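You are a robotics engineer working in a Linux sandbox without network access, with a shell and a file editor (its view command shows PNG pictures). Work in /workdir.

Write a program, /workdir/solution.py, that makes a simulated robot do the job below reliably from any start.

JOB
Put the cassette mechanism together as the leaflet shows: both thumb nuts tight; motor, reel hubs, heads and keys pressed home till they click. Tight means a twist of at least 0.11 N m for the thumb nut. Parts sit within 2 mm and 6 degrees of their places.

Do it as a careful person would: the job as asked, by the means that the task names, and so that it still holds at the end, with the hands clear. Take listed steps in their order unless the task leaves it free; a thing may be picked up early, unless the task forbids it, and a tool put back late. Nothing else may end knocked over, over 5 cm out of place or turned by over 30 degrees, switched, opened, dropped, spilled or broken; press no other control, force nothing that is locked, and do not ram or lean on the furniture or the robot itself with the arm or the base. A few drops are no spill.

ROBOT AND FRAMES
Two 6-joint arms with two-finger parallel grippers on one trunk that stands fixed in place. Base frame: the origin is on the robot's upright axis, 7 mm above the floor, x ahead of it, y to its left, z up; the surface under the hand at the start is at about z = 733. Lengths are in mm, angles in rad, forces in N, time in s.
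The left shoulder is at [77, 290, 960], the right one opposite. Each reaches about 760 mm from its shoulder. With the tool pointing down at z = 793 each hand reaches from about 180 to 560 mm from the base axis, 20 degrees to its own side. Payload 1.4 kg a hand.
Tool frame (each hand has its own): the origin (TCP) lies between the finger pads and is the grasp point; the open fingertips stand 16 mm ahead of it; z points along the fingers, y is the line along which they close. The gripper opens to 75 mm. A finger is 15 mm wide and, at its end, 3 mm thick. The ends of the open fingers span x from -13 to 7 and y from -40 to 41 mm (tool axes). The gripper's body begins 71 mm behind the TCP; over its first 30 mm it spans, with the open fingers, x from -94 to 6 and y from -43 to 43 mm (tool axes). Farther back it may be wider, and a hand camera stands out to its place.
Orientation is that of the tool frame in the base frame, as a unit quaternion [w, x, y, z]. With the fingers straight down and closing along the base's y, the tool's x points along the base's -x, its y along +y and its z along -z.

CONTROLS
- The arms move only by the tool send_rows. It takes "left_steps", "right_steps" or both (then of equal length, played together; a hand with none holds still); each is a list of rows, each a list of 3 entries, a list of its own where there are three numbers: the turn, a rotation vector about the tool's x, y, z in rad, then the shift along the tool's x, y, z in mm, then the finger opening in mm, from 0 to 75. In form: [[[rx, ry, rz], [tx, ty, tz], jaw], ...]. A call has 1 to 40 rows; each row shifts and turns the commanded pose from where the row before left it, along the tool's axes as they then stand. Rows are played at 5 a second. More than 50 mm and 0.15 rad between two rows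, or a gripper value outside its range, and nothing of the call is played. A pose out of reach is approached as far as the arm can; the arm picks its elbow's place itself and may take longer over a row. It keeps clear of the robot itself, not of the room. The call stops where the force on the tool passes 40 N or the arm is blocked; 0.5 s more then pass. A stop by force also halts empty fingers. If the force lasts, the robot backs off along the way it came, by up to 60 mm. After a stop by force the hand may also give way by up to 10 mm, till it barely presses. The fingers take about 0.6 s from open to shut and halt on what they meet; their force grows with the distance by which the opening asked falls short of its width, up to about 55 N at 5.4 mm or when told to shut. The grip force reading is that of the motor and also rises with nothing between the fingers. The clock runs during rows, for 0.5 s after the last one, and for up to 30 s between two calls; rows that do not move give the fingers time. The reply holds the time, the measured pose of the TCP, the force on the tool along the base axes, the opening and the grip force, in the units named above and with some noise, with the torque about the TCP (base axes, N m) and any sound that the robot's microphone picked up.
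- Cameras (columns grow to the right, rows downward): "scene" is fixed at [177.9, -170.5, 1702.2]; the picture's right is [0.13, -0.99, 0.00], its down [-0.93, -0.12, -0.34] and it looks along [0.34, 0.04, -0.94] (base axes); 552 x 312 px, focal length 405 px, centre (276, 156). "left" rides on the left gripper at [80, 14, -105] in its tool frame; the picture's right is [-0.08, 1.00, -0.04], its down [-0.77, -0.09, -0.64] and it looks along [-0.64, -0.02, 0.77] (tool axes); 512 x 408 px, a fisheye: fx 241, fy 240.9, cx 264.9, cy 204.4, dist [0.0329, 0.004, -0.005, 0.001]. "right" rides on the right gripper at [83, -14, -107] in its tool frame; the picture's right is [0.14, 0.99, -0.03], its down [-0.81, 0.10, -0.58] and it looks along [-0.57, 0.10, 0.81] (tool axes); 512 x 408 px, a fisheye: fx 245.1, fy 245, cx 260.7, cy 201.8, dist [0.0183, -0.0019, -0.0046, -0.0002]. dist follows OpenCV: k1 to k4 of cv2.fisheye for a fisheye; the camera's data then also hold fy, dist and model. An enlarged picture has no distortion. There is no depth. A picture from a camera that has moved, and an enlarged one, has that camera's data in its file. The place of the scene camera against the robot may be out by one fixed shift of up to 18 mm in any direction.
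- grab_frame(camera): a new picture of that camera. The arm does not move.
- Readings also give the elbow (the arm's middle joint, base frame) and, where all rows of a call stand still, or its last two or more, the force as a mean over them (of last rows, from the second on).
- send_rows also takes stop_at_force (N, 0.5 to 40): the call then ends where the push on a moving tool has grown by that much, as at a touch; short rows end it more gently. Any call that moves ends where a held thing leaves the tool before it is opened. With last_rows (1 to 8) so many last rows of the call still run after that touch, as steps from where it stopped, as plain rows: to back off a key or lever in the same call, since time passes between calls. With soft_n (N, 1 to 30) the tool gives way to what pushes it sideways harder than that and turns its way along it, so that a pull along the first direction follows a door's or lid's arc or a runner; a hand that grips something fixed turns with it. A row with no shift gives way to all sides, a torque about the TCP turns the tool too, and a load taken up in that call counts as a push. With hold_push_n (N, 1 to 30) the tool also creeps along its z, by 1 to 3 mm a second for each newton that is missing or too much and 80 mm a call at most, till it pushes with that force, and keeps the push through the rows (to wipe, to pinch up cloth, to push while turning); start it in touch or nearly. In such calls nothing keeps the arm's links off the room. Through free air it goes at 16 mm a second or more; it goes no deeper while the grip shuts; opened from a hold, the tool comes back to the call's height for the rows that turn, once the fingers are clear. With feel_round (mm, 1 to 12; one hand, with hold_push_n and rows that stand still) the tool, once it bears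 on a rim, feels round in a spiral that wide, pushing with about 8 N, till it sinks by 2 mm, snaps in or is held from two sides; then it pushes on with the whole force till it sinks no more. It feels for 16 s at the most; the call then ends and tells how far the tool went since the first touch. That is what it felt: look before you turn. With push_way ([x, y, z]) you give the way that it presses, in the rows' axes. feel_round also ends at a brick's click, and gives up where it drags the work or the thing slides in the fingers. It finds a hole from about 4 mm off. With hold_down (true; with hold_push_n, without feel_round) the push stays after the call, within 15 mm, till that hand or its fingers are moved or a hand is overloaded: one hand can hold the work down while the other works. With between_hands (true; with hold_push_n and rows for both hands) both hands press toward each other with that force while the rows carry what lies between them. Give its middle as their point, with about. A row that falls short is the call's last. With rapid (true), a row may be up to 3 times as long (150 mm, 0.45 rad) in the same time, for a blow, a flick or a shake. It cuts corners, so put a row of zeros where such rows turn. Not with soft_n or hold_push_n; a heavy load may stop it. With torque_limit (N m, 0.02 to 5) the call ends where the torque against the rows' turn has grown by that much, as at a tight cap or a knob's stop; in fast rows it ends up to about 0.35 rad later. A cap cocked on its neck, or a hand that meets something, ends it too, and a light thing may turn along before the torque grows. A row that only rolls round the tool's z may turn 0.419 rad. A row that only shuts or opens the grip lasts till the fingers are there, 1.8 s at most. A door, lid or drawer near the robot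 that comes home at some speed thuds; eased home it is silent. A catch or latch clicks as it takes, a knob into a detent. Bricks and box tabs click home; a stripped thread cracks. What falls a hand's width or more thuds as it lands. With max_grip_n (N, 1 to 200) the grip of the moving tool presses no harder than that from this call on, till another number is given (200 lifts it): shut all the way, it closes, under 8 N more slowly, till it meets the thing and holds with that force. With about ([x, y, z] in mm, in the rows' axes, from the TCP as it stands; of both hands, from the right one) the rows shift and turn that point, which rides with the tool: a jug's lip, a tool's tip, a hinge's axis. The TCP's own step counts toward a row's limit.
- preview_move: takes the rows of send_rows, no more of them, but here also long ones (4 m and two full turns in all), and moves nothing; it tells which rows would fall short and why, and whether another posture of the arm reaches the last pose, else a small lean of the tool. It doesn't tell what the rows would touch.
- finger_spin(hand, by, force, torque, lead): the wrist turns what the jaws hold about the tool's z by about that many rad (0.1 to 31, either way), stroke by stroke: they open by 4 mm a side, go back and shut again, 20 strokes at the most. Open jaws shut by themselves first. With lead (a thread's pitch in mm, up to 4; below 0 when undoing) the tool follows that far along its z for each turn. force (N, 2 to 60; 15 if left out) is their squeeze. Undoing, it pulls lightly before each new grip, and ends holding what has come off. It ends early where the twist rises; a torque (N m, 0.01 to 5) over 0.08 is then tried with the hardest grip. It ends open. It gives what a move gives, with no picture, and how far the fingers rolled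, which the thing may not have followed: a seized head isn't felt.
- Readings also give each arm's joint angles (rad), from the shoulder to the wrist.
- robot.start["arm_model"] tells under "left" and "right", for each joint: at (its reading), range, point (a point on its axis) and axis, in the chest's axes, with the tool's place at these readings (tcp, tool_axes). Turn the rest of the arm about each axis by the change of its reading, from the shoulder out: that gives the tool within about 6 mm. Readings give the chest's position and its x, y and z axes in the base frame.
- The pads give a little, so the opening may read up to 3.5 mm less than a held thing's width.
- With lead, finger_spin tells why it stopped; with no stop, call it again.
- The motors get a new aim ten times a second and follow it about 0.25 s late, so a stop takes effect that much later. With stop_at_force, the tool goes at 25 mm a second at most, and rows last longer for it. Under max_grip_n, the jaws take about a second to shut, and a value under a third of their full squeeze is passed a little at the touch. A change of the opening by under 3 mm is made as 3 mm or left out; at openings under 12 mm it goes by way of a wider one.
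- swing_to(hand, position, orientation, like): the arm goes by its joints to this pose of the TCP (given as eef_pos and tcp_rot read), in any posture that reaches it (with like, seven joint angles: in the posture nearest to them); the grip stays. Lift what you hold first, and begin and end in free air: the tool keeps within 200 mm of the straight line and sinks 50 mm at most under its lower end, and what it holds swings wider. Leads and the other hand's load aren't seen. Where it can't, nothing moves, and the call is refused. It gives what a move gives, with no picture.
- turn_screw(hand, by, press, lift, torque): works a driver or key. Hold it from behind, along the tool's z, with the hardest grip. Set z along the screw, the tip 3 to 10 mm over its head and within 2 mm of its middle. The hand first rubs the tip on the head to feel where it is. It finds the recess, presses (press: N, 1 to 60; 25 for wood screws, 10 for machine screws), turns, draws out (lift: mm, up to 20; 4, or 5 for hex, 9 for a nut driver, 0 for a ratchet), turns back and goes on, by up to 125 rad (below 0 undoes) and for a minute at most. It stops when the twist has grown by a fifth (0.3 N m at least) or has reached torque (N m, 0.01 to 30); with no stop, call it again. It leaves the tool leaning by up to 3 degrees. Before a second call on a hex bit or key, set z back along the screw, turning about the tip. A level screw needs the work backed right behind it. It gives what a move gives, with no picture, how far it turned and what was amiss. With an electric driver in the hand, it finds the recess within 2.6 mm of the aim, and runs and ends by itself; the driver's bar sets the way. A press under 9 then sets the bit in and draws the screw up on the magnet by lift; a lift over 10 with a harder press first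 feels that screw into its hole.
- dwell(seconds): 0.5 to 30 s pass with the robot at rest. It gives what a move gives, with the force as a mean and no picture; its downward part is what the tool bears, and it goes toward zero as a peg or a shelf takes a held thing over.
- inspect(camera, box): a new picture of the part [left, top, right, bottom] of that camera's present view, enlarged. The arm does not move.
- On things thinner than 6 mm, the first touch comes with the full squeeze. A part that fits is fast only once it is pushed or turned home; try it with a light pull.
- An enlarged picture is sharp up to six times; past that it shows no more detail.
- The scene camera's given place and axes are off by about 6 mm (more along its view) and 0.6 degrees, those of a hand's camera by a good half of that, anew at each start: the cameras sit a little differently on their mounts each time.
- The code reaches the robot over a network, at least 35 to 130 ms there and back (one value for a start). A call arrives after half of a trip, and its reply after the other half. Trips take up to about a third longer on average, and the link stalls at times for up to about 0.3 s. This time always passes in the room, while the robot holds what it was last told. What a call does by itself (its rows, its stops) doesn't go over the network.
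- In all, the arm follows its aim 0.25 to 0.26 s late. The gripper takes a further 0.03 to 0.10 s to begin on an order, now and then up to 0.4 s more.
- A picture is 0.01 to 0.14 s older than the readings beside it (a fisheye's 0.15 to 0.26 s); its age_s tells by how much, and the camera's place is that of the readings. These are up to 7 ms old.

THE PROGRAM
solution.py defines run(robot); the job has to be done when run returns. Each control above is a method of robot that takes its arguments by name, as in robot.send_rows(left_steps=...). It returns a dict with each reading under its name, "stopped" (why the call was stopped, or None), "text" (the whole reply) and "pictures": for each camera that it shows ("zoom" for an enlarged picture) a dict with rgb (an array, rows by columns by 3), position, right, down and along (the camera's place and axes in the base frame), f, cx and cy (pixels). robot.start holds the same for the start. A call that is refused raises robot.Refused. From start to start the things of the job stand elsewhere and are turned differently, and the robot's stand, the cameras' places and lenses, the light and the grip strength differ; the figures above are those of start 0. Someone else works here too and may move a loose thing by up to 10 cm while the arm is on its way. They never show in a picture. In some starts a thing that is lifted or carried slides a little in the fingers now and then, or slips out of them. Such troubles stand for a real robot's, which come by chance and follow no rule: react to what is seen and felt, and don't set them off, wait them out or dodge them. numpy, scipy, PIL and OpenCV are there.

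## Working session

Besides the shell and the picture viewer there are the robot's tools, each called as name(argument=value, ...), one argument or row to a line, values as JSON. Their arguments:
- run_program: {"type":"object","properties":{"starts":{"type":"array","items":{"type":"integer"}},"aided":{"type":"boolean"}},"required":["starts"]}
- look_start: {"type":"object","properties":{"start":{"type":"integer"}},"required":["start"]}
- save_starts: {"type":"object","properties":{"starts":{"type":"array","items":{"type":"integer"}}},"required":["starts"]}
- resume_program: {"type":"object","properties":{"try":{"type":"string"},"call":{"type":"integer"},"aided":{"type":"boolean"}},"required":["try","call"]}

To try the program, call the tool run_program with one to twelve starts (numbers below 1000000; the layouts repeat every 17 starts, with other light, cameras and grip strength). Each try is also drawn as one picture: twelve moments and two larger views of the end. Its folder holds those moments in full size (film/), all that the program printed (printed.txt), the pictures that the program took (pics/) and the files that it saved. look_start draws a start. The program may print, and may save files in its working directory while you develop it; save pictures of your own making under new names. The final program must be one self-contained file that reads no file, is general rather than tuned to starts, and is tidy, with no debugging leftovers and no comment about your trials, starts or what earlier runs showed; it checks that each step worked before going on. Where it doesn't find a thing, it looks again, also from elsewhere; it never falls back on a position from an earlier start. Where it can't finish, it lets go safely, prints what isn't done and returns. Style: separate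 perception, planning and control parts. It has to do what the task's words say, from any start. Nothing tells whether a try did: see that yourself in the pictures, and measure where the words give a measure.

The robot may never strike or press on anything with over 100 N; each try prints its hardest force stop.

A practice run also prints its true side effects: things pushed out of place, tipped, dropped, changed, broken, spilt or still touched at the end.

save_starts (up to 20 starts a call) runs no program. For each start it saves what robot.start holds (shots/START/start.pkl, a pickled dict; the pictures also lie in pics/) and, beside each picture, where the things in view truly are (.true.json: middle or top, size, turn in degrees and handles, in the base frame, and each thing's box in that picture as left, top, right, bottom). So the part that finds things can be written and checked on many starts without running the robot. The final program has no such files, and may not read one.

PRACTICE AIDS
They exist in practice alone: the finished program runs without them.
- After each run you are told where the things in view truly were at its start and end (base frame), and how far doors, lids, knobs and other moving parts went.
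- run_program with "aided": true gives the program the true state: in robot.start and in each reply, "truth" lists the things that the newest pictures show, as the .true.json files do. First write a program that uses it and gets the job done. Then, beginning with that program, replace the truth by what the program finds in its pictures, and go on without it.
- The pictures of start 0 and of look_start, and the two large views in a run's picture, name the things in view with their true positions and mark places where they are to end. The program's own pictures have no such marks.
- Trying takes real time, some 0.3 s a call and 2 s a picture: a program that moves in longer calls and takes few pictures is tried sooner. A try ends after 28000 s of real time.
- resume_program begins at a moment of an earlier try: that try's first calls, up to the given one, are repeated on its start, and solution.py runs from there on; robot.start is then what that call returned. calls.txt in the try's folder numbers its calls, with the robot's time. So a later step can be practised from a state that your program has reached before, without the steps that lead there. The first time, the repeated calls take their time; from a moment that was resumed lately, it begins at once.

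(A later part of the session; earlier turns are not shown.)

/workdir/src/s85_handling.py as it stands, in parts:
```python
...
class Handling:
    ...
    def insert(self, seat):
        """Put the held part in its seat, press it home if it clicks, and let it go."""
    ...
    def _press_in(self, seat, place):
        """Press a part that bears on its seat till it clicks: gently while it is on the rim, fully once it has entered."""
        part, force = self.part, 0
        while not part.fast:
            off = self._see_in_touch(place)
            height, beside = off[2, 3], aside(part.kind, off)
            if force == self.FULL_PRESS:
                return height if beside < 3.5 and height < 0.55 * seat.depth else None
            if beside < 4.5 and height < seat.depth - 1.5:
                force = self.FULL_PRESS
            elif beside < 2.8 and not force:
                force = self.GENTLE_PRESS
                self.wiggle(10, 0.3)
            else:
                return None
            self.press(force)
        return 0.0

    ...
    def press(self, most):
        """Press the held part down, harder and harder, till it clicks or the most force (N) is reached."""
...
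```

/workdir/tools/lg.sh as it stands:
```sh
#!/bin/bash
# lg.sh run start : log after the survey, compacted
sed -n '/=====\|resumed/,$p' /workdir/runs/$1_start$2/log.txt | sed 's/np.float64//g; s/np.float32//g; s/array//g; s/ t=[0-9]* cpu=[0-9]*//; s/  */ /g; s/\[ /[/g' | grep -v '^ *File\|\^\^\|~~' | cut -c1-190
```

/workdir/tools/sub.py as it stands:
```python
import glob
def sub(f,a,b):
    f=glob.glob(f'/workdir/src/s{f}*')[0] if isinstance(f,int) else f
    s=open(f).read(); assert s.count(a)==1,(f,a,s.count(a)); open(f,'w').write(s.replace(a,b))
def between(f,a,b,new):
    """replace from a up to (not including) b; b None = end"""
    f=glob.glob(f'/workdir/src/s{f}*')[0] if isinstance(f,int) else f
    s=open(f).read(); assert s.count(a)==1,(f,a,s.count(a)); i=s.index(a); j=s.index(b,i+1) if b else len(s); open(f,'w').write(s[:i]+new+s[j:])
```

View /tmp/m.png

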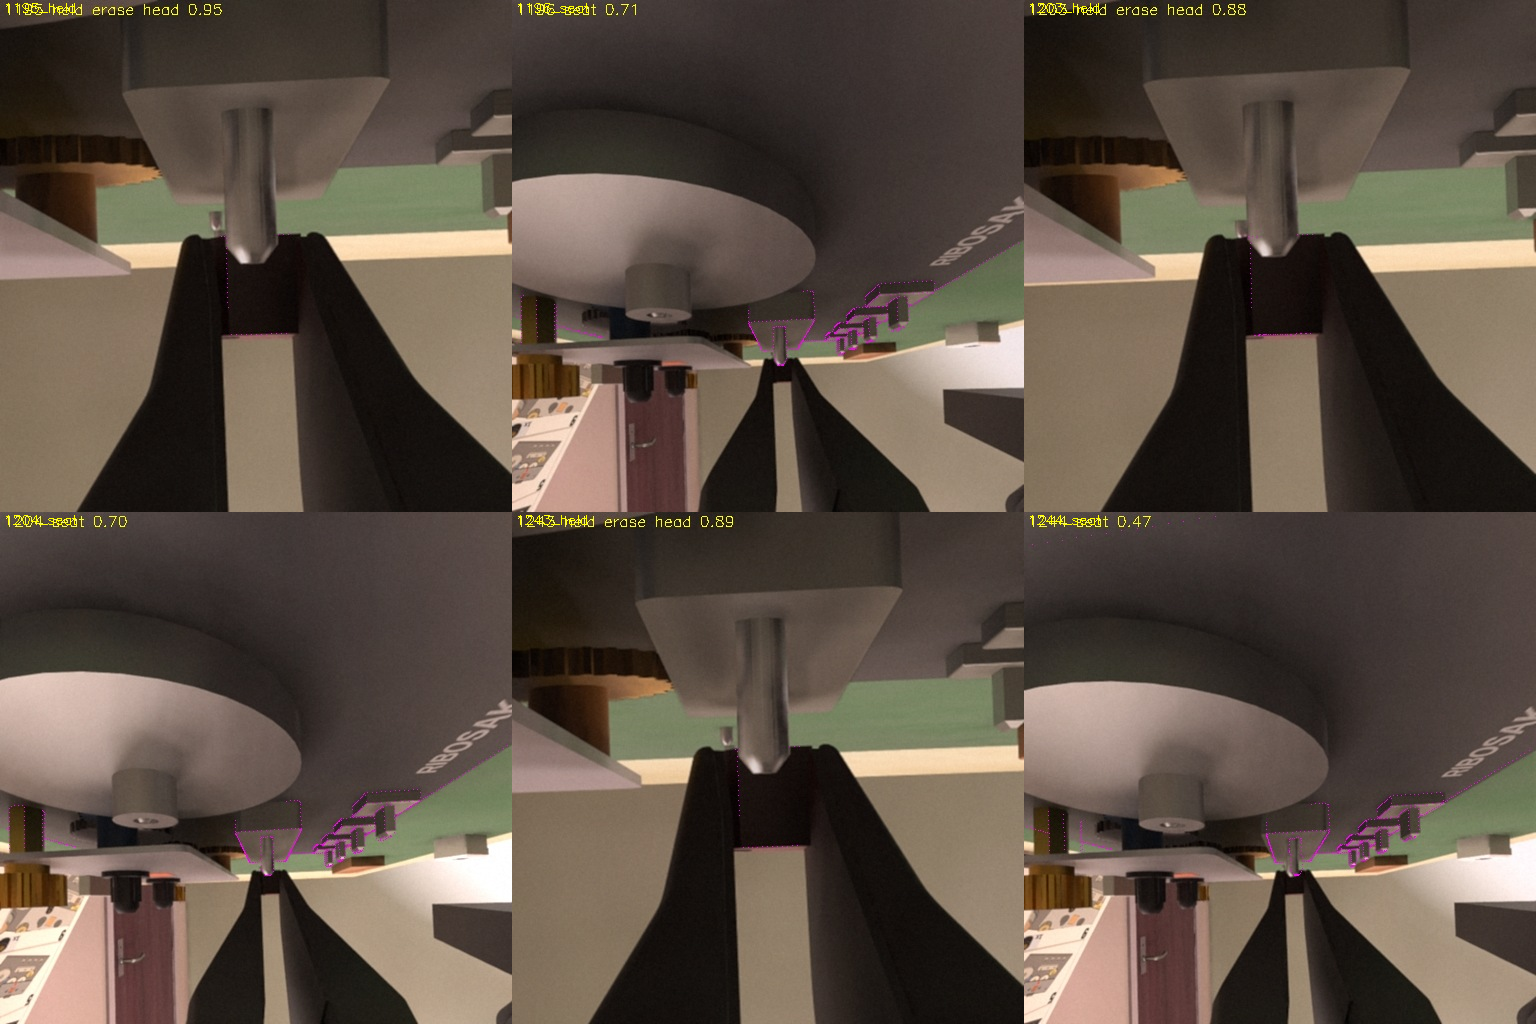

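```bash
cd /workdir && sed -n 1,212p src/s30_things.py
```

```text
# =====================================================================================
# THE THINGS OF THE JOB, at full size. Chassis axes: x right, y to the back, z up, from the
# plate's top between the reel spindles. A part's origin is the middle of the face it sits on.
# =====================================================================================

SPINDLES = [(-21.25, 0), (21.25, 0)]
POSTS = [(-56, 8), (50, 16)]
CAM_PIN, IDLER_PIN, FLYWHEEL_PIN, ROLLER_PIN = (-42.05, -26.5), (48.3, -9.9), (80.05, -30.45), (30, -52)
MOTOR_RING = (91.75, 19.8)
HEAD_SLOTS = [(-30, -52), (0, -52)]
KEY_STEMS = [(-46 + 28 * k, -86) for k in range(4)]
CHASSIS_MIDDLE, CHASSIS_SIZE = np.array([19.9, -28.8, 0]), np.array([192, 140.5])
BOARD_MIDDLE, BOARD_SIZE = np.array([19.5, -57.5]), np.array([715, 301])
BOARD_TOP, TABLE_TOP, TABLE_FRONT = -8, -17, -258
LEAFLET_SIZE, LEAFLET_LEAN = np.array([420, 303]), 60 * DEG
NUT_PITCH = 0.8
DRAWN_KEYS = [(121 + 13.45 * k, 18.5) for k in range(4)]


def pin(at, bottom, top, radius=2.0, colour="steel"):
    return [drum(radius, bottom, top - 1.6, colour, at, sides=16),
            drum(radius, top - 1.6, top, colour, at, radius - 1, sides=16)]


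def blade(at, bottom, top, colour):
    return [loft(oblong(7.9, 2.8, at), bottom, top - 1.5, colour),
            loft(oblong(7.9, 2.8, at), top - 1.5, top, colour, oblong(7.4, 1.4, at))]


def chassis_solids():
    solids = [loft(oblong(*CHASSIS_SIZE, CHASSIS_MIDDLE[:2]), -5.4, -0.5, "black"),
              loft(oblong(84.2, 19.3, (0, -52.5), 2.4), 0, 8.1, "steel", style="smooth"),
              drum(17.6, 0, 7, "black", MOTOR_RING, sides=48), mark(circle(15.4, 48, MOTOR_RING), 7, "black")]
    solids += [mark(oblong(8.4, 3.2, at), 8.1, "black") for at in HEAD_SLOTS]
    for at in KEY_STEMS:
        solids += [loft(oblong(14, 14, at), 0, 3, "steel")] + blade(at, 3, 11.45, "steel")
    for at in SPINDLES:
        solids += pin(at, 0, 27.3)
    for at in (CAM_PIN, IDLER_PIN, FLYWHEEL_PIN):
        solids += pin(at, 0, 13.6)
    for at in POSTS:
        solids += [loft(circle(4.55, 6, at, np.pi / 6), 0, 14.75, "brass")] + pin(at, 14.75, 25.9, 2.35, "brass")
    return solids + pin(ROLLER_PIN, 8.1, 20.3)


def board_solids():
    solids = [loft(oblong(*BOARD_SIZE, BOARD_MIDDLE), TABLE_TOP, BOARD_TOP, "green"),
              loft(oblong(90, 30, (-214.5, -146)), BOARD_TOP, 2, "wood")]
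    for signs in itertools.product((1, -1), repeat=2):
        for size, at in (((16.3, 8.5), (85.85, 74.55)), ((8.5, 16.3), (100.26, 60.05))):
            solids.append(loft(oblong(*size, CHASSIS_MIDDLE[:2] + np.multiply(at, signs)), BOARD_TOP, -1.9, "wood"))
    for at in ((184.6, -30), (244.2, -30)):
        solids += [loft(oblong(16.3, 16.3, at, 2.4), BOARD_TOP, -1, "wood", style="smooth")]
    for at in ((-299, 27), (-227, 28), (-150, 28), (-289, -48), (-224, -48)):
        solids += pin(at, BOARD_TOP, -2.5, 1.8)
    return solids


def leaflet_solids():
    """The sheet and its drawings of the chassis. Axes: x right from the middle of its foot, y up the sheet."""
    drawing = np.array([[-183, 250.3], [-199.1, 207.4], [-121, 189.3], [-106.9, 235.7]])
    drawings = [drawing + (101.75 * k, 0) for k in range(4)] + [drawing + (203.2, -170.3)]
    sheet = oblong(*LEAFLET_SIZE, (0, LEAFLET_SIZE[1] / 2))
    return [mark(shape, 0, "black") for shape in [sheet, *drawings]] + top_view_solids()[:1]


def top_view_solids():
    """The leaflet's last drawing, which shows the keys from above."""
    return [mark(oblong(92.7, 66.8, (152.65, 46.1)), 0, "black")] + [mark(oblong(10.7, 9.7, at), 0, "white") for at in DRAWN_KEYS]


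def toothed(count, root, tip, bottom, top, colour):
    tooth = loft(np.array([[tip, -0.5], [tip, 0.5], [root - 0.3, 1], [root - 0.3, -1]]), bottom, top, colour)
    return [drum(root, bottom, top, colour, sides=2 * count)] + [
        moved(tooth, turn(2 * np.pi * k / count * EZ)) for k in range(count)]


def boss(bottom, colour):
    return [drum(5.5, bottom, 13.1, colour), mark(circle(2.2, 24), 13.1, "hole"), underside(circle(3.1, 24), 0, "hole")]


def gear_solids(count, colour, plain):
    radius = count / 2
    disc = [drum(radius + 0.55, 0, 3.5, colour)] if plain else toothed(count, radius + 0.1, radius + 1, 0, 3.5, colour)
    return disc + boss(3.5, colour)


def flywheel_solids():
    return [drum(27, 0, 6, "steel", sides=64)] + boss(6, "steel")


def deck_solids():
    holes = [circle(4.44, 24, at) for at in SPINDLES] + [circle(2.9, 24, at) for at in POSTS]
    return [loft(oblong(130, 58, (-3, -5), 4), 0, 2, "steel", style="smooth"),
            loft(oblong(25.6, 4.8, (0, 21.5)), 2, 10, "steel"),
            mark(oblong(14, 20, (0, -1)), 2, "orange")] + [mark(hole, 2, "hole") for hole in holes]


def nut_solids(plain):
    knurl = [drum(9.6, 3.2, 12, "brass")] if plain else toothed(20, 9.1, 10, 3.2, 12, "brass")
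    return knurl + [drum(5, 0, 3.2, "brass"), mark(circle(2.74, 24), 12, "hole"), underside(circle(3.4, 24), 0, "hole")]


def motor_solids():
    return [drum(15, 0, 22.2, "can", sides=48), drum(15, 22.2, 23.4, "can", upper=14, sides=48),
            mark(circle(13, 48), 23.4, "orange"), drum(4.5, 23.4, 25.8, "brass", upper=3.25),
            drum(3.25, 25.8, 28.4, "brass", upper=4.55)]


def hub_solids(plain):
    spline = loft(oblong(10.95, 1.87), 2, 11, "black", style="smooth")
    splines = [] if plain else [moved(spline, turn(k * np.pi / 3 * EZ)) for k in range(3)]
    return [drum(8.5, 0, 2, "black"), drum(5.1 if plain else 4.63, 2, 11, "black"), drum(4.63, 11, 12.8, "black"),
            drum(4.63, 12.8, 15, "black", upper=3), underside(circle(2.2, 24), 0, "hole")] + splines


def roller_solids():
    rings = [(circle(3.72, 24), "brass"), (circle(2.88, 24), "hole")]
    return [drum(7, 0, 11, "black")] + [f(ring, z, colour) for ring, colour in rings for f, z in ((mark, 11), (underside, 0))]


def head_solids(width, gap, colour):
    face = np.array([[-2, -6], [2, -6], [2, 3], [1, 5.3], [0, 6.05], [-1, 5.3], [-2, 3]]) * (width / 4, 1)
    return [loft(face, 0, 12, colour), mark(oblong(gap, 4.05, (0, 3.35)), 12, "black"),
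            loft(oblong(8, 3.05), -5.08, 0, "brass"), loft(oblong(6.2, 1.2), -6, -5.08, "brass", oblong(8, 3.05))]


def arrow(back, tip, width):
    return [[tip, 0], [back, width / 2], [back, -width / 2]]


def key_solids(colour, signs, ink="white"):
    return [loft(oblong(22, 20, corner=1.5), 0, 9, colour, style="smooth"), loft(oblong(22, 20), 9, 12.8, colour),
            loft(oblong(22, 20), 12.8, 14, colour, oblong(19.6, 17.6))] + [mark(sign, 14, ink) for sign in signs]


# The fingers close along an axis of the part, on opposite faces of a box (a flat one for a drum).
# flange: the radius to which the part widens under the box; within it, they have to stay above the box's foot.
Grip = namedtuple("Grip", "axis middle size flange", defaults=[0])


class Kind:
    """A sort of part. repeats: how often its looks repeat in one turn (0: always). stands: the
    directions, in its own axes, that may point down when it is set down; rests: others that may when it
    has fallen; lean: by how many degrees it may be let go askew and still fall onto the face meant."""

    HOLDS = {"motor": "click", "hub": "click", "head": "click", "key": "click", "nut": "thread"}

    def __init__(self, name, scale, solids, grips, repeats=0, plain=None, stands=(-EZ,), rests=(), lean=23):
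        self.name, self.repeats, self.lean = name, repeats, lean
        self.hold = self.HOLDS.get(name.split()[-1], "loose")
        self.round, self.colour = repeats not in (1, 2), solids[0].colour
        self.model = Model(solids, 0.6).scaled(scale)
        self.plain = Model(plain, 0.6).scaled(scale) if plain else self.model
        self.large, self.broad = self.model.radius > 40, self.model.radius > 24
        self.grips = [Grip(grip.axis, *(np.multiply(measure, scale) for measure in grip[1:])) for grip in grips]
        self.stands, self.rests = unit(stands), unit([*stands, *rests])
        count = 24 if self.round else repeats
        self.twins = np.array([turn(2 * np.pi * k / count * EZ) for k in range(count)])

    def resting(self, down, yaw, ground):
        """Its frame when it lies that way up, with its middle over a point of the ground."""
        frame = pose(rot(yaw * EZ) @ rot(swing(down, -EZ)), ground) @ shift(-self.model.middle)
        return shift(0, 0, ground[2] - self.foot(frame)) @ frame

    def foot(self, frame):
        return apply(frame, self.plain.corners)[:, 2].min()


def catalogue(scale):
    def ends(width, height):
        return Grip(2, (0, 0, height / 2), (width, width, height))

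    def gear(name, count, colour):
        grips = [Grip(1, (0, 0, 9), (0, 11, 8), count / 2 + 1), Grip(1, (0, 0, 1.7), (0, count + 1.4, 3.4))]
        return Kind(name, scale, gear_solids(count, colour, False), grips, count, gear_solids(count, colour, True),
                    stands=[-EZ, (9.5, 0, count / 2 - 4.8)], rests=[EZ], lean=60)

    def head(name, width, *looks):
        grips = [Grip(0, (0, -1.5, 6), (width, 9, 12)), Grip(1, (0, 0, 6), (0, 12, 12)), Grip(2, (0, 0, 3), (6, 1, 18))]
        return Kind(name, scale, head_solids(width, *looks), grips, 1, stands=[EX, -EX, -EY], rests=[EZ, EY])

    def key(name, repeats, *looks):
        grips = [Grip(0, (0, 0, 6.4), (22, 17, 12.8)), Grip(1, (0, 0, 6.4), (19, 20, 12.8))]
        return Kind(name, scale, key_solids(*looks), grips, repeats, stands=[-EZ, EX, -EX, EY, -EY], rests=[EZ])

    kinds = [
        gear("reel gear", 34, "white"), gear("idler gear", 18, "blue"), gear("cam gear", 28, "yellow"),
        Kind("motor", scale, motor_solids(), [Grip(1, (0, 0, 15), (0, 30, 14))], rests=[EX], lean=30),
        Kind("flywheel", scale, flywheel_solids(),
             [Grip(1, (0, 0, 9.5), (0, 11, 7), 27), Grip(1, (0, 0, 3), (0, 54, 6))], rests=[EZ, (7, 0, 21.5)], lean=50),
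        Kind("deck plate", scale, deck_solids(), [Grip(k, (0, 21.5, 6), (25.6, 4.8, 8), 70) for k in (0, 1)], 1, lean=0),
        Kind("thumb nut", scale, nut_solids(False), [Grip(1, (0, 0, 7.6), (0, 19.3, 8.8)), ends(7, 12)], 20, nut_solids(True),
             stands=[-EZ, EX], rests=[EZ]),
        Kind("reel hub", scale, hub_solids(False),
             [Grip(1, (0, 0, 7.9), (0, 10.3, 9.4), 8.5), Grip(1, (0, 0, 1), (0, 17, 2)), ends(4.5, 15)], 6,
             hub_solids(True), stands=[-EZ, (10.7, 0, 3.1)], lean=38),
        head("erase head", 10.15, 9.4, "maroon"), head("play head", 15, 3.1, "steel"),
        Kind("pinch roller", scale, roller_solids(), [Grip(1, (0, 0, 5.5), (0, 14, 11)), ends(10, 11)],
             stands=[-EZ, EX], lean=30),
        key("record key", 2, "red", [circle(4.03, 24)]), key("play key", 1, "green", [arrow(-3.68, 4.59, 9.28)]),
        key("wind key", 1, "steel", [arrow(-6.05, 0, 8.15), arrow(0, 6.05, 8.15)]),
        key("stop key", 2, "white", [oblong(7, 7)], "black")]
    return {kind.name: kind for kind in kinds}


# Where a part goes. depth: how far it has to go from where it first meets the seat; slack: how far off
# it may be there and still be guided in.
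Seat = namedtuple("Seat", "kind place depth slack")


def seats(key_order, scale):
```

```bash
cd /workdir && for r in 041 042 045 048; do python3 tools/taps.py $r head | grep -v "erase hea 173" | cut -c1-230; done; grep -h "PLAN.*head.*None)" runs/04[1258]*/log.txt | sed 's/.*PLAN//; s/np.float64//g' | awk '{print $1,$(NF-1)}' | sort | uniq -c
```

```text
11 erase hea 135 n=0    d3 0.7/0.9(-0.3 0.1 5.3) SNAP
11 erase hea 152 n=0    d4 0.7/0.8(0.3 -0.1 5.2) SNAP
12 play head 135 n=0    d16 0.7/1.3(0.0 0.0 5.8)(-0.2 0.0 5.7) | 0.7/1.7(-5.4 1.0 4.7) | 0.6/2.5(-5.0 1.2 4.7) | 1.3/2.3(-5.3 0.6 4.8) | 1.1/0.8(-3.3 0.5 5.7) | 0.4/0.5(-1.4 2.6 3.5) SNAP
12 play head 152 n=0    d15 0.9/1.2(-1.0 -0.3 6.2)(-1.1 0.5 6.1) | 0.4/0.8(-4.6 1.1 5.1) | 0.8/1.9(-2.1 -1.1 6.1)(-1.5 -0.3 6.0) | 1.0/1.2(-0.1 -0.8 6.0)(-0.6 0.6 6.0) | 0.5/0.4(-2.3 0.0 6.1)(-3.0 1.1 6.2) | 0.6/0.9(1.8 -0.2 5.3) 
11 erase hea 153 n=0    d10 0.1/0.4(-1.2 0.2 5.2)(-1.1 -0.1 4.9) | 0.4/1.5(-0.0 -0.4 5.3) SNAP
11 erase hea 154 n=0    d8 0.1/-0.0(1.2 -0.1 5.3)(0.5 -0.2 4.7) | 0.1/0.1(0.3 -0.0 4.4) SNAP
11 erase hea 156 n=0    d17 0.3/1.4(0.8 0.0 4.9)(0.4 -0.0 4.8) | 0.2/0.4(1.4 -0.0 5.4)(1.0 -0.0 5.3) | 0.2/1.1(-1.1 0.2 5.5)(-1.0 0.1 7.0) | 0.5/1.3(1.3 0.0 5.4)(0.9 0.0 5.2) | 0.4/1.3(-0.9 -0.7 5.5) SNAP
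11 erase hea 157 n=0    d10 0.5/0.8(0.3 -0.2 5.7) SNAP
11 erase hea 159 n=0    d5 0.5/0.6(0.2 -0.1 5.6)(0.3 -0.1 5.7) | 0.1/0.0(0.3 0.1 5.2)(-0.3 -0.1 2.3)(-0.8 0.5 2.1)
11 erase hea 168 n=0    d3 0.6/0.8(0.2 -0.1 5.3) SNAP
12 play head 153 n=0    d7 0.0/0.5(0.9 -0.0 5.0) SNAP
12 play head 154 n=0    d6 0.3/0.7(1.3 -0.2 5.1) SNAP
12 play head 156 n=0    d5 0.1/1.1(1.2 -0.2 4.9)(1.8 -0.2 5.3) | 0.4/1.3(1.1 -0.1 4.6)(1.1 -0.1 2.6) SNAP
12 play head 157 n=0    d6 0.8/0.8(0.5 -0.0 4.9) SNAP
12 play head 159 n=0    d6 0.3/0.8(0.7 0.3 4.2) SNAP
12 play head 168 n=0    d5 0.1/0.2(1.2 0.1 5.3) SNAP
11 erase hea 156 n=0    d0 
11 erase hea 156 n=0    d0 
11 erase hea 162 n=0    d0 
11 erase hea 164 n=0    d0 
11 erase hea 167 n=0    d0 
11 erase hea 171 n=0    d0 
12 play head 156 n=0    d0 
12 play head 162 n=0    d0 
12 play head 164 n=0    d0 
12 play head 167 n=0    d0 
12 play head 171 n=0    d0 
11 erase hea 175 n=0    d0 
11 erase hea 177 n=0    d0 
11 erase hea 178 n=0    d0 
11 erase hea 180 n=0    d0 
11 erase hea 189 n=0    d0 
12 play head 173 n=0    d0 
12 play head 175 n=0    d0 
12 play head 177 n=0    d0 
12 play head 178 n=0    d0 
12 play head 180 n=0    d0 
12 play head 189 n=0    d0 
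     10 erase -37,
     15 erase -38,
      1 erase 8,
      8 play -37,
      9 play -38,
      3 play -39,
      3 play 0,
      1 play 53,
```

```bash
cd /workdir && python3 - <<'E'
import sys; sys.path.insert(0,'tools')
from sub import *
sub(85,'''        """Press a part that bears on its seat till it clicks: gently while it is on the rim, fully once it has entered."""
''','''        """Press a part that bears on its seat till it clicks: gently while it may be on the rim, fully once it has
        entered, or has stayed in the seat's mouth under the gentle press."""
''')
sub(85,'''                return height if beside < 3.5 and height < 0.55 * seat.depth else None
            if beside < 4.5 and height < seat.depth - 1.5:
''','''                return height if beside < 4.5 and height < 0.55 * seat.depth else None
            if (beside < 4.5 and height < seat.depth - 1.5) or (force and beside < 1.8 and height < seat.depth):
''')
E
tools/lg.sh 048 175 | sed -n '/===== 5/,/===== 6/p' | cut -c1-220; tools/lg.sh 048 189 | sed -n '/===== 12/,/===== 13/p' | tail -60
```

```text
#224 ===== 5 flywheel
#224 PLAN flywheel [375.76 -109.41 744.04] ('right', (10.8), (20.8), 'cost', (2.8), 'tilt', 7, None)
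#225 fingers 20.8 -> 21.3 [-1.4 0.5 -0.6]
#229 lying 0.03 [-13.3 -2.8 0.9] [-0. 2. 0.]
flywheel: the flywheel isn't where it was; trying again
#232 spot [376. -109. 750.]
#234 spot [376. -109. 750.]
#237 spot [376. -109. 750.]
#239 tile 10
#240 spot [352. -34. 747.]
#241 spot [313. -135. 747.] flywheel 0.95 up [-0. 0.01 1. ] (([0.49, -0.81, -1.48]), 0)
#241 PLAN flywheel [308.47 -134.76 744.07] ('right', (10.8), (20.8), 'cost', (2.7), 'tilt', 0, None)
#242 fingers 20.8 -> 21.3 [-1.8 0.4 -0.5]
#246 lying 0.88 [-1.5 0.3 -1.3] [0. 1. 0.]
#247 desc [-0.1 1.3 -0.3] Fz 1.1
#248 lying 0.91 [-0.3 0.3 0. ] [0. 0. 0.]
#249 fingers 0 -> 9.5 [0.4 -0.7 -0.1]
#249 nearness 0 grip 58.4
#251 held 0.93 [0.5 0.1 -0.1] [-0. 0. 0.]
 #252 REPLY stopped in row 16 (right hand): the held thing left the tool; the commanded pose is now the measured one ['stopped in row 16 (right hand): the held thing left the tool; the comma
flywheel: the right arm was stopped: stopped in row 16 (right hand): the held thing left the tool; the commanded pose is now the measured one; trying again
#254 fingers 15.3 -> 15.1 [-0.2 0.2 -0. ]
#257 spot [390. -31. 758.] flywheel 0.74 up [-0.01 -0. 1. ] (([0.18, -1.05, -2.07]), 0)
#257 PLAN flywheel [376.13 -42.07 751.48] ('right', (10.8), (20.8), 'cost', (2.8), 'tilt', 7, None)
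#258 fingers 20.8 -> 20.5 [-0.2 -0. 1.2]
#261 lying 0.85 [-0.5 0.2 -1.2] [0. 0. -0.]
#262 desc [0. 1. 1.8] Fz 0.7
#263 desc [0.8 0.4 -0.2] Fz 1.9
#264 lying 0.86 [-0.8 -0.4 0.2] [0. -0. -0.]
#265 fingers 0 -> 9.5 [0.8 -0.1 0.1]
#265 nearness 0 grip 58.8
#271 seat 0.8 ch [-0.5 0.7 -0. ] OFF [1.52 1.24 17.33] [-0.5 -0. -0.1]
#272 desc [0.2 -0.5 0.3] Fz 0.0
#273 sink [-0.2 -0.1 -4.4] F [-0.1 0.5 1.8]
#274 wiggle 5 [0.6 -1.3 -5.6] F [7. 5. -0.2]
#276 seat 0.77 ch [1.4 -1.3 0.2] OFF [0.74 0.3 4.53] [0.4 -0.1 -0.1]
#279 fingers 15.7 -> 15.4 [0.7 -0.6 0. ]
#281 lying 0.91 [0.4 -1.1 -0.2] [-1. -0. 0.]
#282 seat 0.8 ch [0.6 -0.7 -0.3] OFF [0.8 0.21 4.89] [0.6 0.1 0. ]
#282 CHECK proud 3.88 fast False truth [[406.0, -22.0, 764.0]]
#282 PLAN flywheel [407.73 -22.49 751.7 ] ('right', (10.8), (20.8), 'cost', (2.8), 'tilt', 8, None)
#283 fingers 20.8 -> 21.3 [0.5 -0. 1.2]
#286 lying 0.92 [0.5 0.3 -4.5] [-1. 0. 0.]
#287 desc [2.5 -0.2 0.5] Fz 0.5
#288 desc [0.9 0.3 2.2] Fz 0.1
#289 lying 0.91 [0.2 0.8 0.1] [0. 0. -0.]
#290 desc [1. 0.4 -0.7] Fz 1.5
#291 lying 0.92 [-0.3 -0.2 0.1] [0. -0. -0.]
#292 fingers 0 -> 9.2 [0. -0.1 0. ]
#293 wiggle 6 [0.8 -1.8 -3.4] F [2.3 1.8 0.6]
#298 fingers 15.7 -> 15.4 [0.2 1. 0.2]
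#300 lying 0.84 [0.6 -0.6 -0.5] [0. 1. -0.]
#301 seat 0.78 ch [0.2 -0.1 -0.2] OFF [0.8 0.38 1.07] [-0.2 0.3 0. ]
#301 CHECK proud 0.11 fast False truth [[406.0, -22.0, 760.0]]
flywheel: fitted
#301 ===== 6 deck plate
#945 held 0.82 [-0. 0.1 -0. ] [-1. -0. -0.]
#946 seat 0.52 ch [1.2 0.3 0.1] OFF [-0.7 1.16 5.77] [0.4 1. 0.6]
#947 desc [-0.2 0.3 0.1] Fz 0.5
#948 held 0.74 [-0.1 -0. 0.1] [0. -0. 1.]
#949 seat 0.74 ch [-0.3 0.1 0.2] OFF [-0.27 -0.06 6.85] [-0.2 0.9 -0.6]
#950 sink [0.3 -0.3 -0.1] F [-2.4 -0.4 0.9]
#951 wiggle 5 [0.6 -2.5 -2.6] F [-0.7 -1.1 2.7]
#952 held 0.86 [-0.2 -0.3 0.4] [2. 0. 1.]
#953 seat 0.5 ch [1.8 0.6 -1.1] OFF [1.45 0.16 5.21] [0.3 0.4 -2.7]
#954 wiggle 10 [-0.1 -0.4 -0.8] F [-0.6 -0.1 5.6]
#956 push 14.0 tool [428.63 39.96 776.44] F [-3.7 -0.8 10.8]
#957 push 18.0 tool [428.06 38.96 774.07] F [-4.3 1.2 14.4]
#960 held 0.76 [-0.1 0.5 0. ] [-2. 0. -1.]
#961 seat 0.53 ch [2.5 0.9 -0.6] OFF [1.01 -0.23 1.67] [0.4 0.2 -0.9]
#963 push 14.0 tool [429.07 40.55 775.6 ] F [3.8 2.7 11.6]
#964 push 18.0 tool [427.98 39.52 773.92] F [0.9 -0.4 17.9]
#965 push 22.0 tool [425.86 37.85 772.09] F [-0.8 1.6 18.1]
#966 push 26.0 tool [425.43 36.47 770.72] F [-2.5 -0.2 23.7]
#969 held 0.82 [1.7 -0.4 -2.2] [1. -0. -0.]
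#970 seat 0.49 ch [2.6 0.9 -0. ] OFF [3.55 -0.06 1.57] [1. -0.6 -1.8]
#971 desc [0.8 -5.3 -4.6] Fz 0.2
#972 desc [0.6 -5.1 -4.5] Fz 0.2
#973 desc [-1. -3.6 -4.3] Fz -1.3
#974 desc [-0.4 -4.5 -4.5] Fz 1.0
#975 desc [-0.6 -4.3 -4.4] Fz 0.5
#976 desc [-0.8 -4. -4.5] Fz 0.6
#977 desc [-1. -3.5 -4.2] Fz -1.7
#978 desc [-0.8 -3.9 -4.4] Fz 0.9
#979 desc [-0.6 -3.7 -4.4] Fz 0.0
#980 desc [-0.7 -3.1 -4.3] Fz -0.1
#981 desc [-1.3 -2.5 -2.8] Fz 1.4
#982 desc [-0.9 -2.7 -1.8] Fz 0.7
#983 desc [-1.2 -2.1 -1.3] Fz 0.9
#984 desc [0.5 -1.8 -0.9] Fz 0.0
#985 desc [-0.3 -0.8 -0.5] Fz -0.1
#986 held 0.62 [-0.9 0.3 2. ] [-1. 4. -0.]
#987 seat 0.29 ch [-4.9 -0.8 3.8] OFF [3.45 -0.16 2.15] [0.1 -5. 1.2]
#988 sink [0.3 -0.2 -0.8] F [-3.5 -4.9 4.2]
#989 held 0.76 [-0.9 -0.3 0.7] [2. -3. 1.]
#990 seat 0.72 ch [-0. 0.2 -0.6] OFF [0.51 0.14 2.36] [-0.1 -1.3 -1.1]
#992 fingers 16.5 -> 17.0 [2.5 4.9 4.5]
#994 lying 0.79 [2.8 -1. -2.1] [-1. 1. 3.]
#995 seat 0.34 ch [2.2 0.6 -1.7] OFF [1.1 0.32 2.74] [-3.3 -1.2 -1.5]
#995 CHECK proud 2.59 fast False truth [[426.0, 60.0, 769.0]]
#995 PLAN play head [428.81 58.22 760.8 ] ('left', (14.2), (24.2), 'cost', (1.4), 'tilt', 0, None)
#996 fingers 24.2 -> 24.3 [0.1 -0.2 -0.1]
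#1000 lying 0.93 [1.7 0.2 -6.3] [1. 4. 3.]
#1001 desc [1.3 0.5 -0.3] Fz 1.4
#1002 lying 0.82 [-2.8 0.3 0.6] [-1. 0. -1.]
#1003 desc [1. -0.5 1.1] Fz 0.5
#1004 lying 0.86 [-0.7 0.4 -0.3] [-0. 0. 0.]
#1005 fingers 0 -> 13.0 [0.1 0.2 -1.2]
#1006 wiggle 6 [-2.1 -1.3 -3.2] F [-1.3 1.7 3.7]
 #1008 REPLY None ['heard: snap']
#1011 fingers 19.5 -> 20.0 [-1. 0.1 -1.1]
#1013 lying 0.87 [0.6 -0.3 1.1] [-0. 3. 2.]
#1014 seat 0.75 ch [0.3 -0.6 0.6] OFF [0.05 0.02 0.78] [-2.2 0.3 -1.9]
#1014 CHECK proud 0.46 fast True truth [[426.0, 58.0, 765.0]]
play head: fitted
#1014 ===== 13 pinch roller
```

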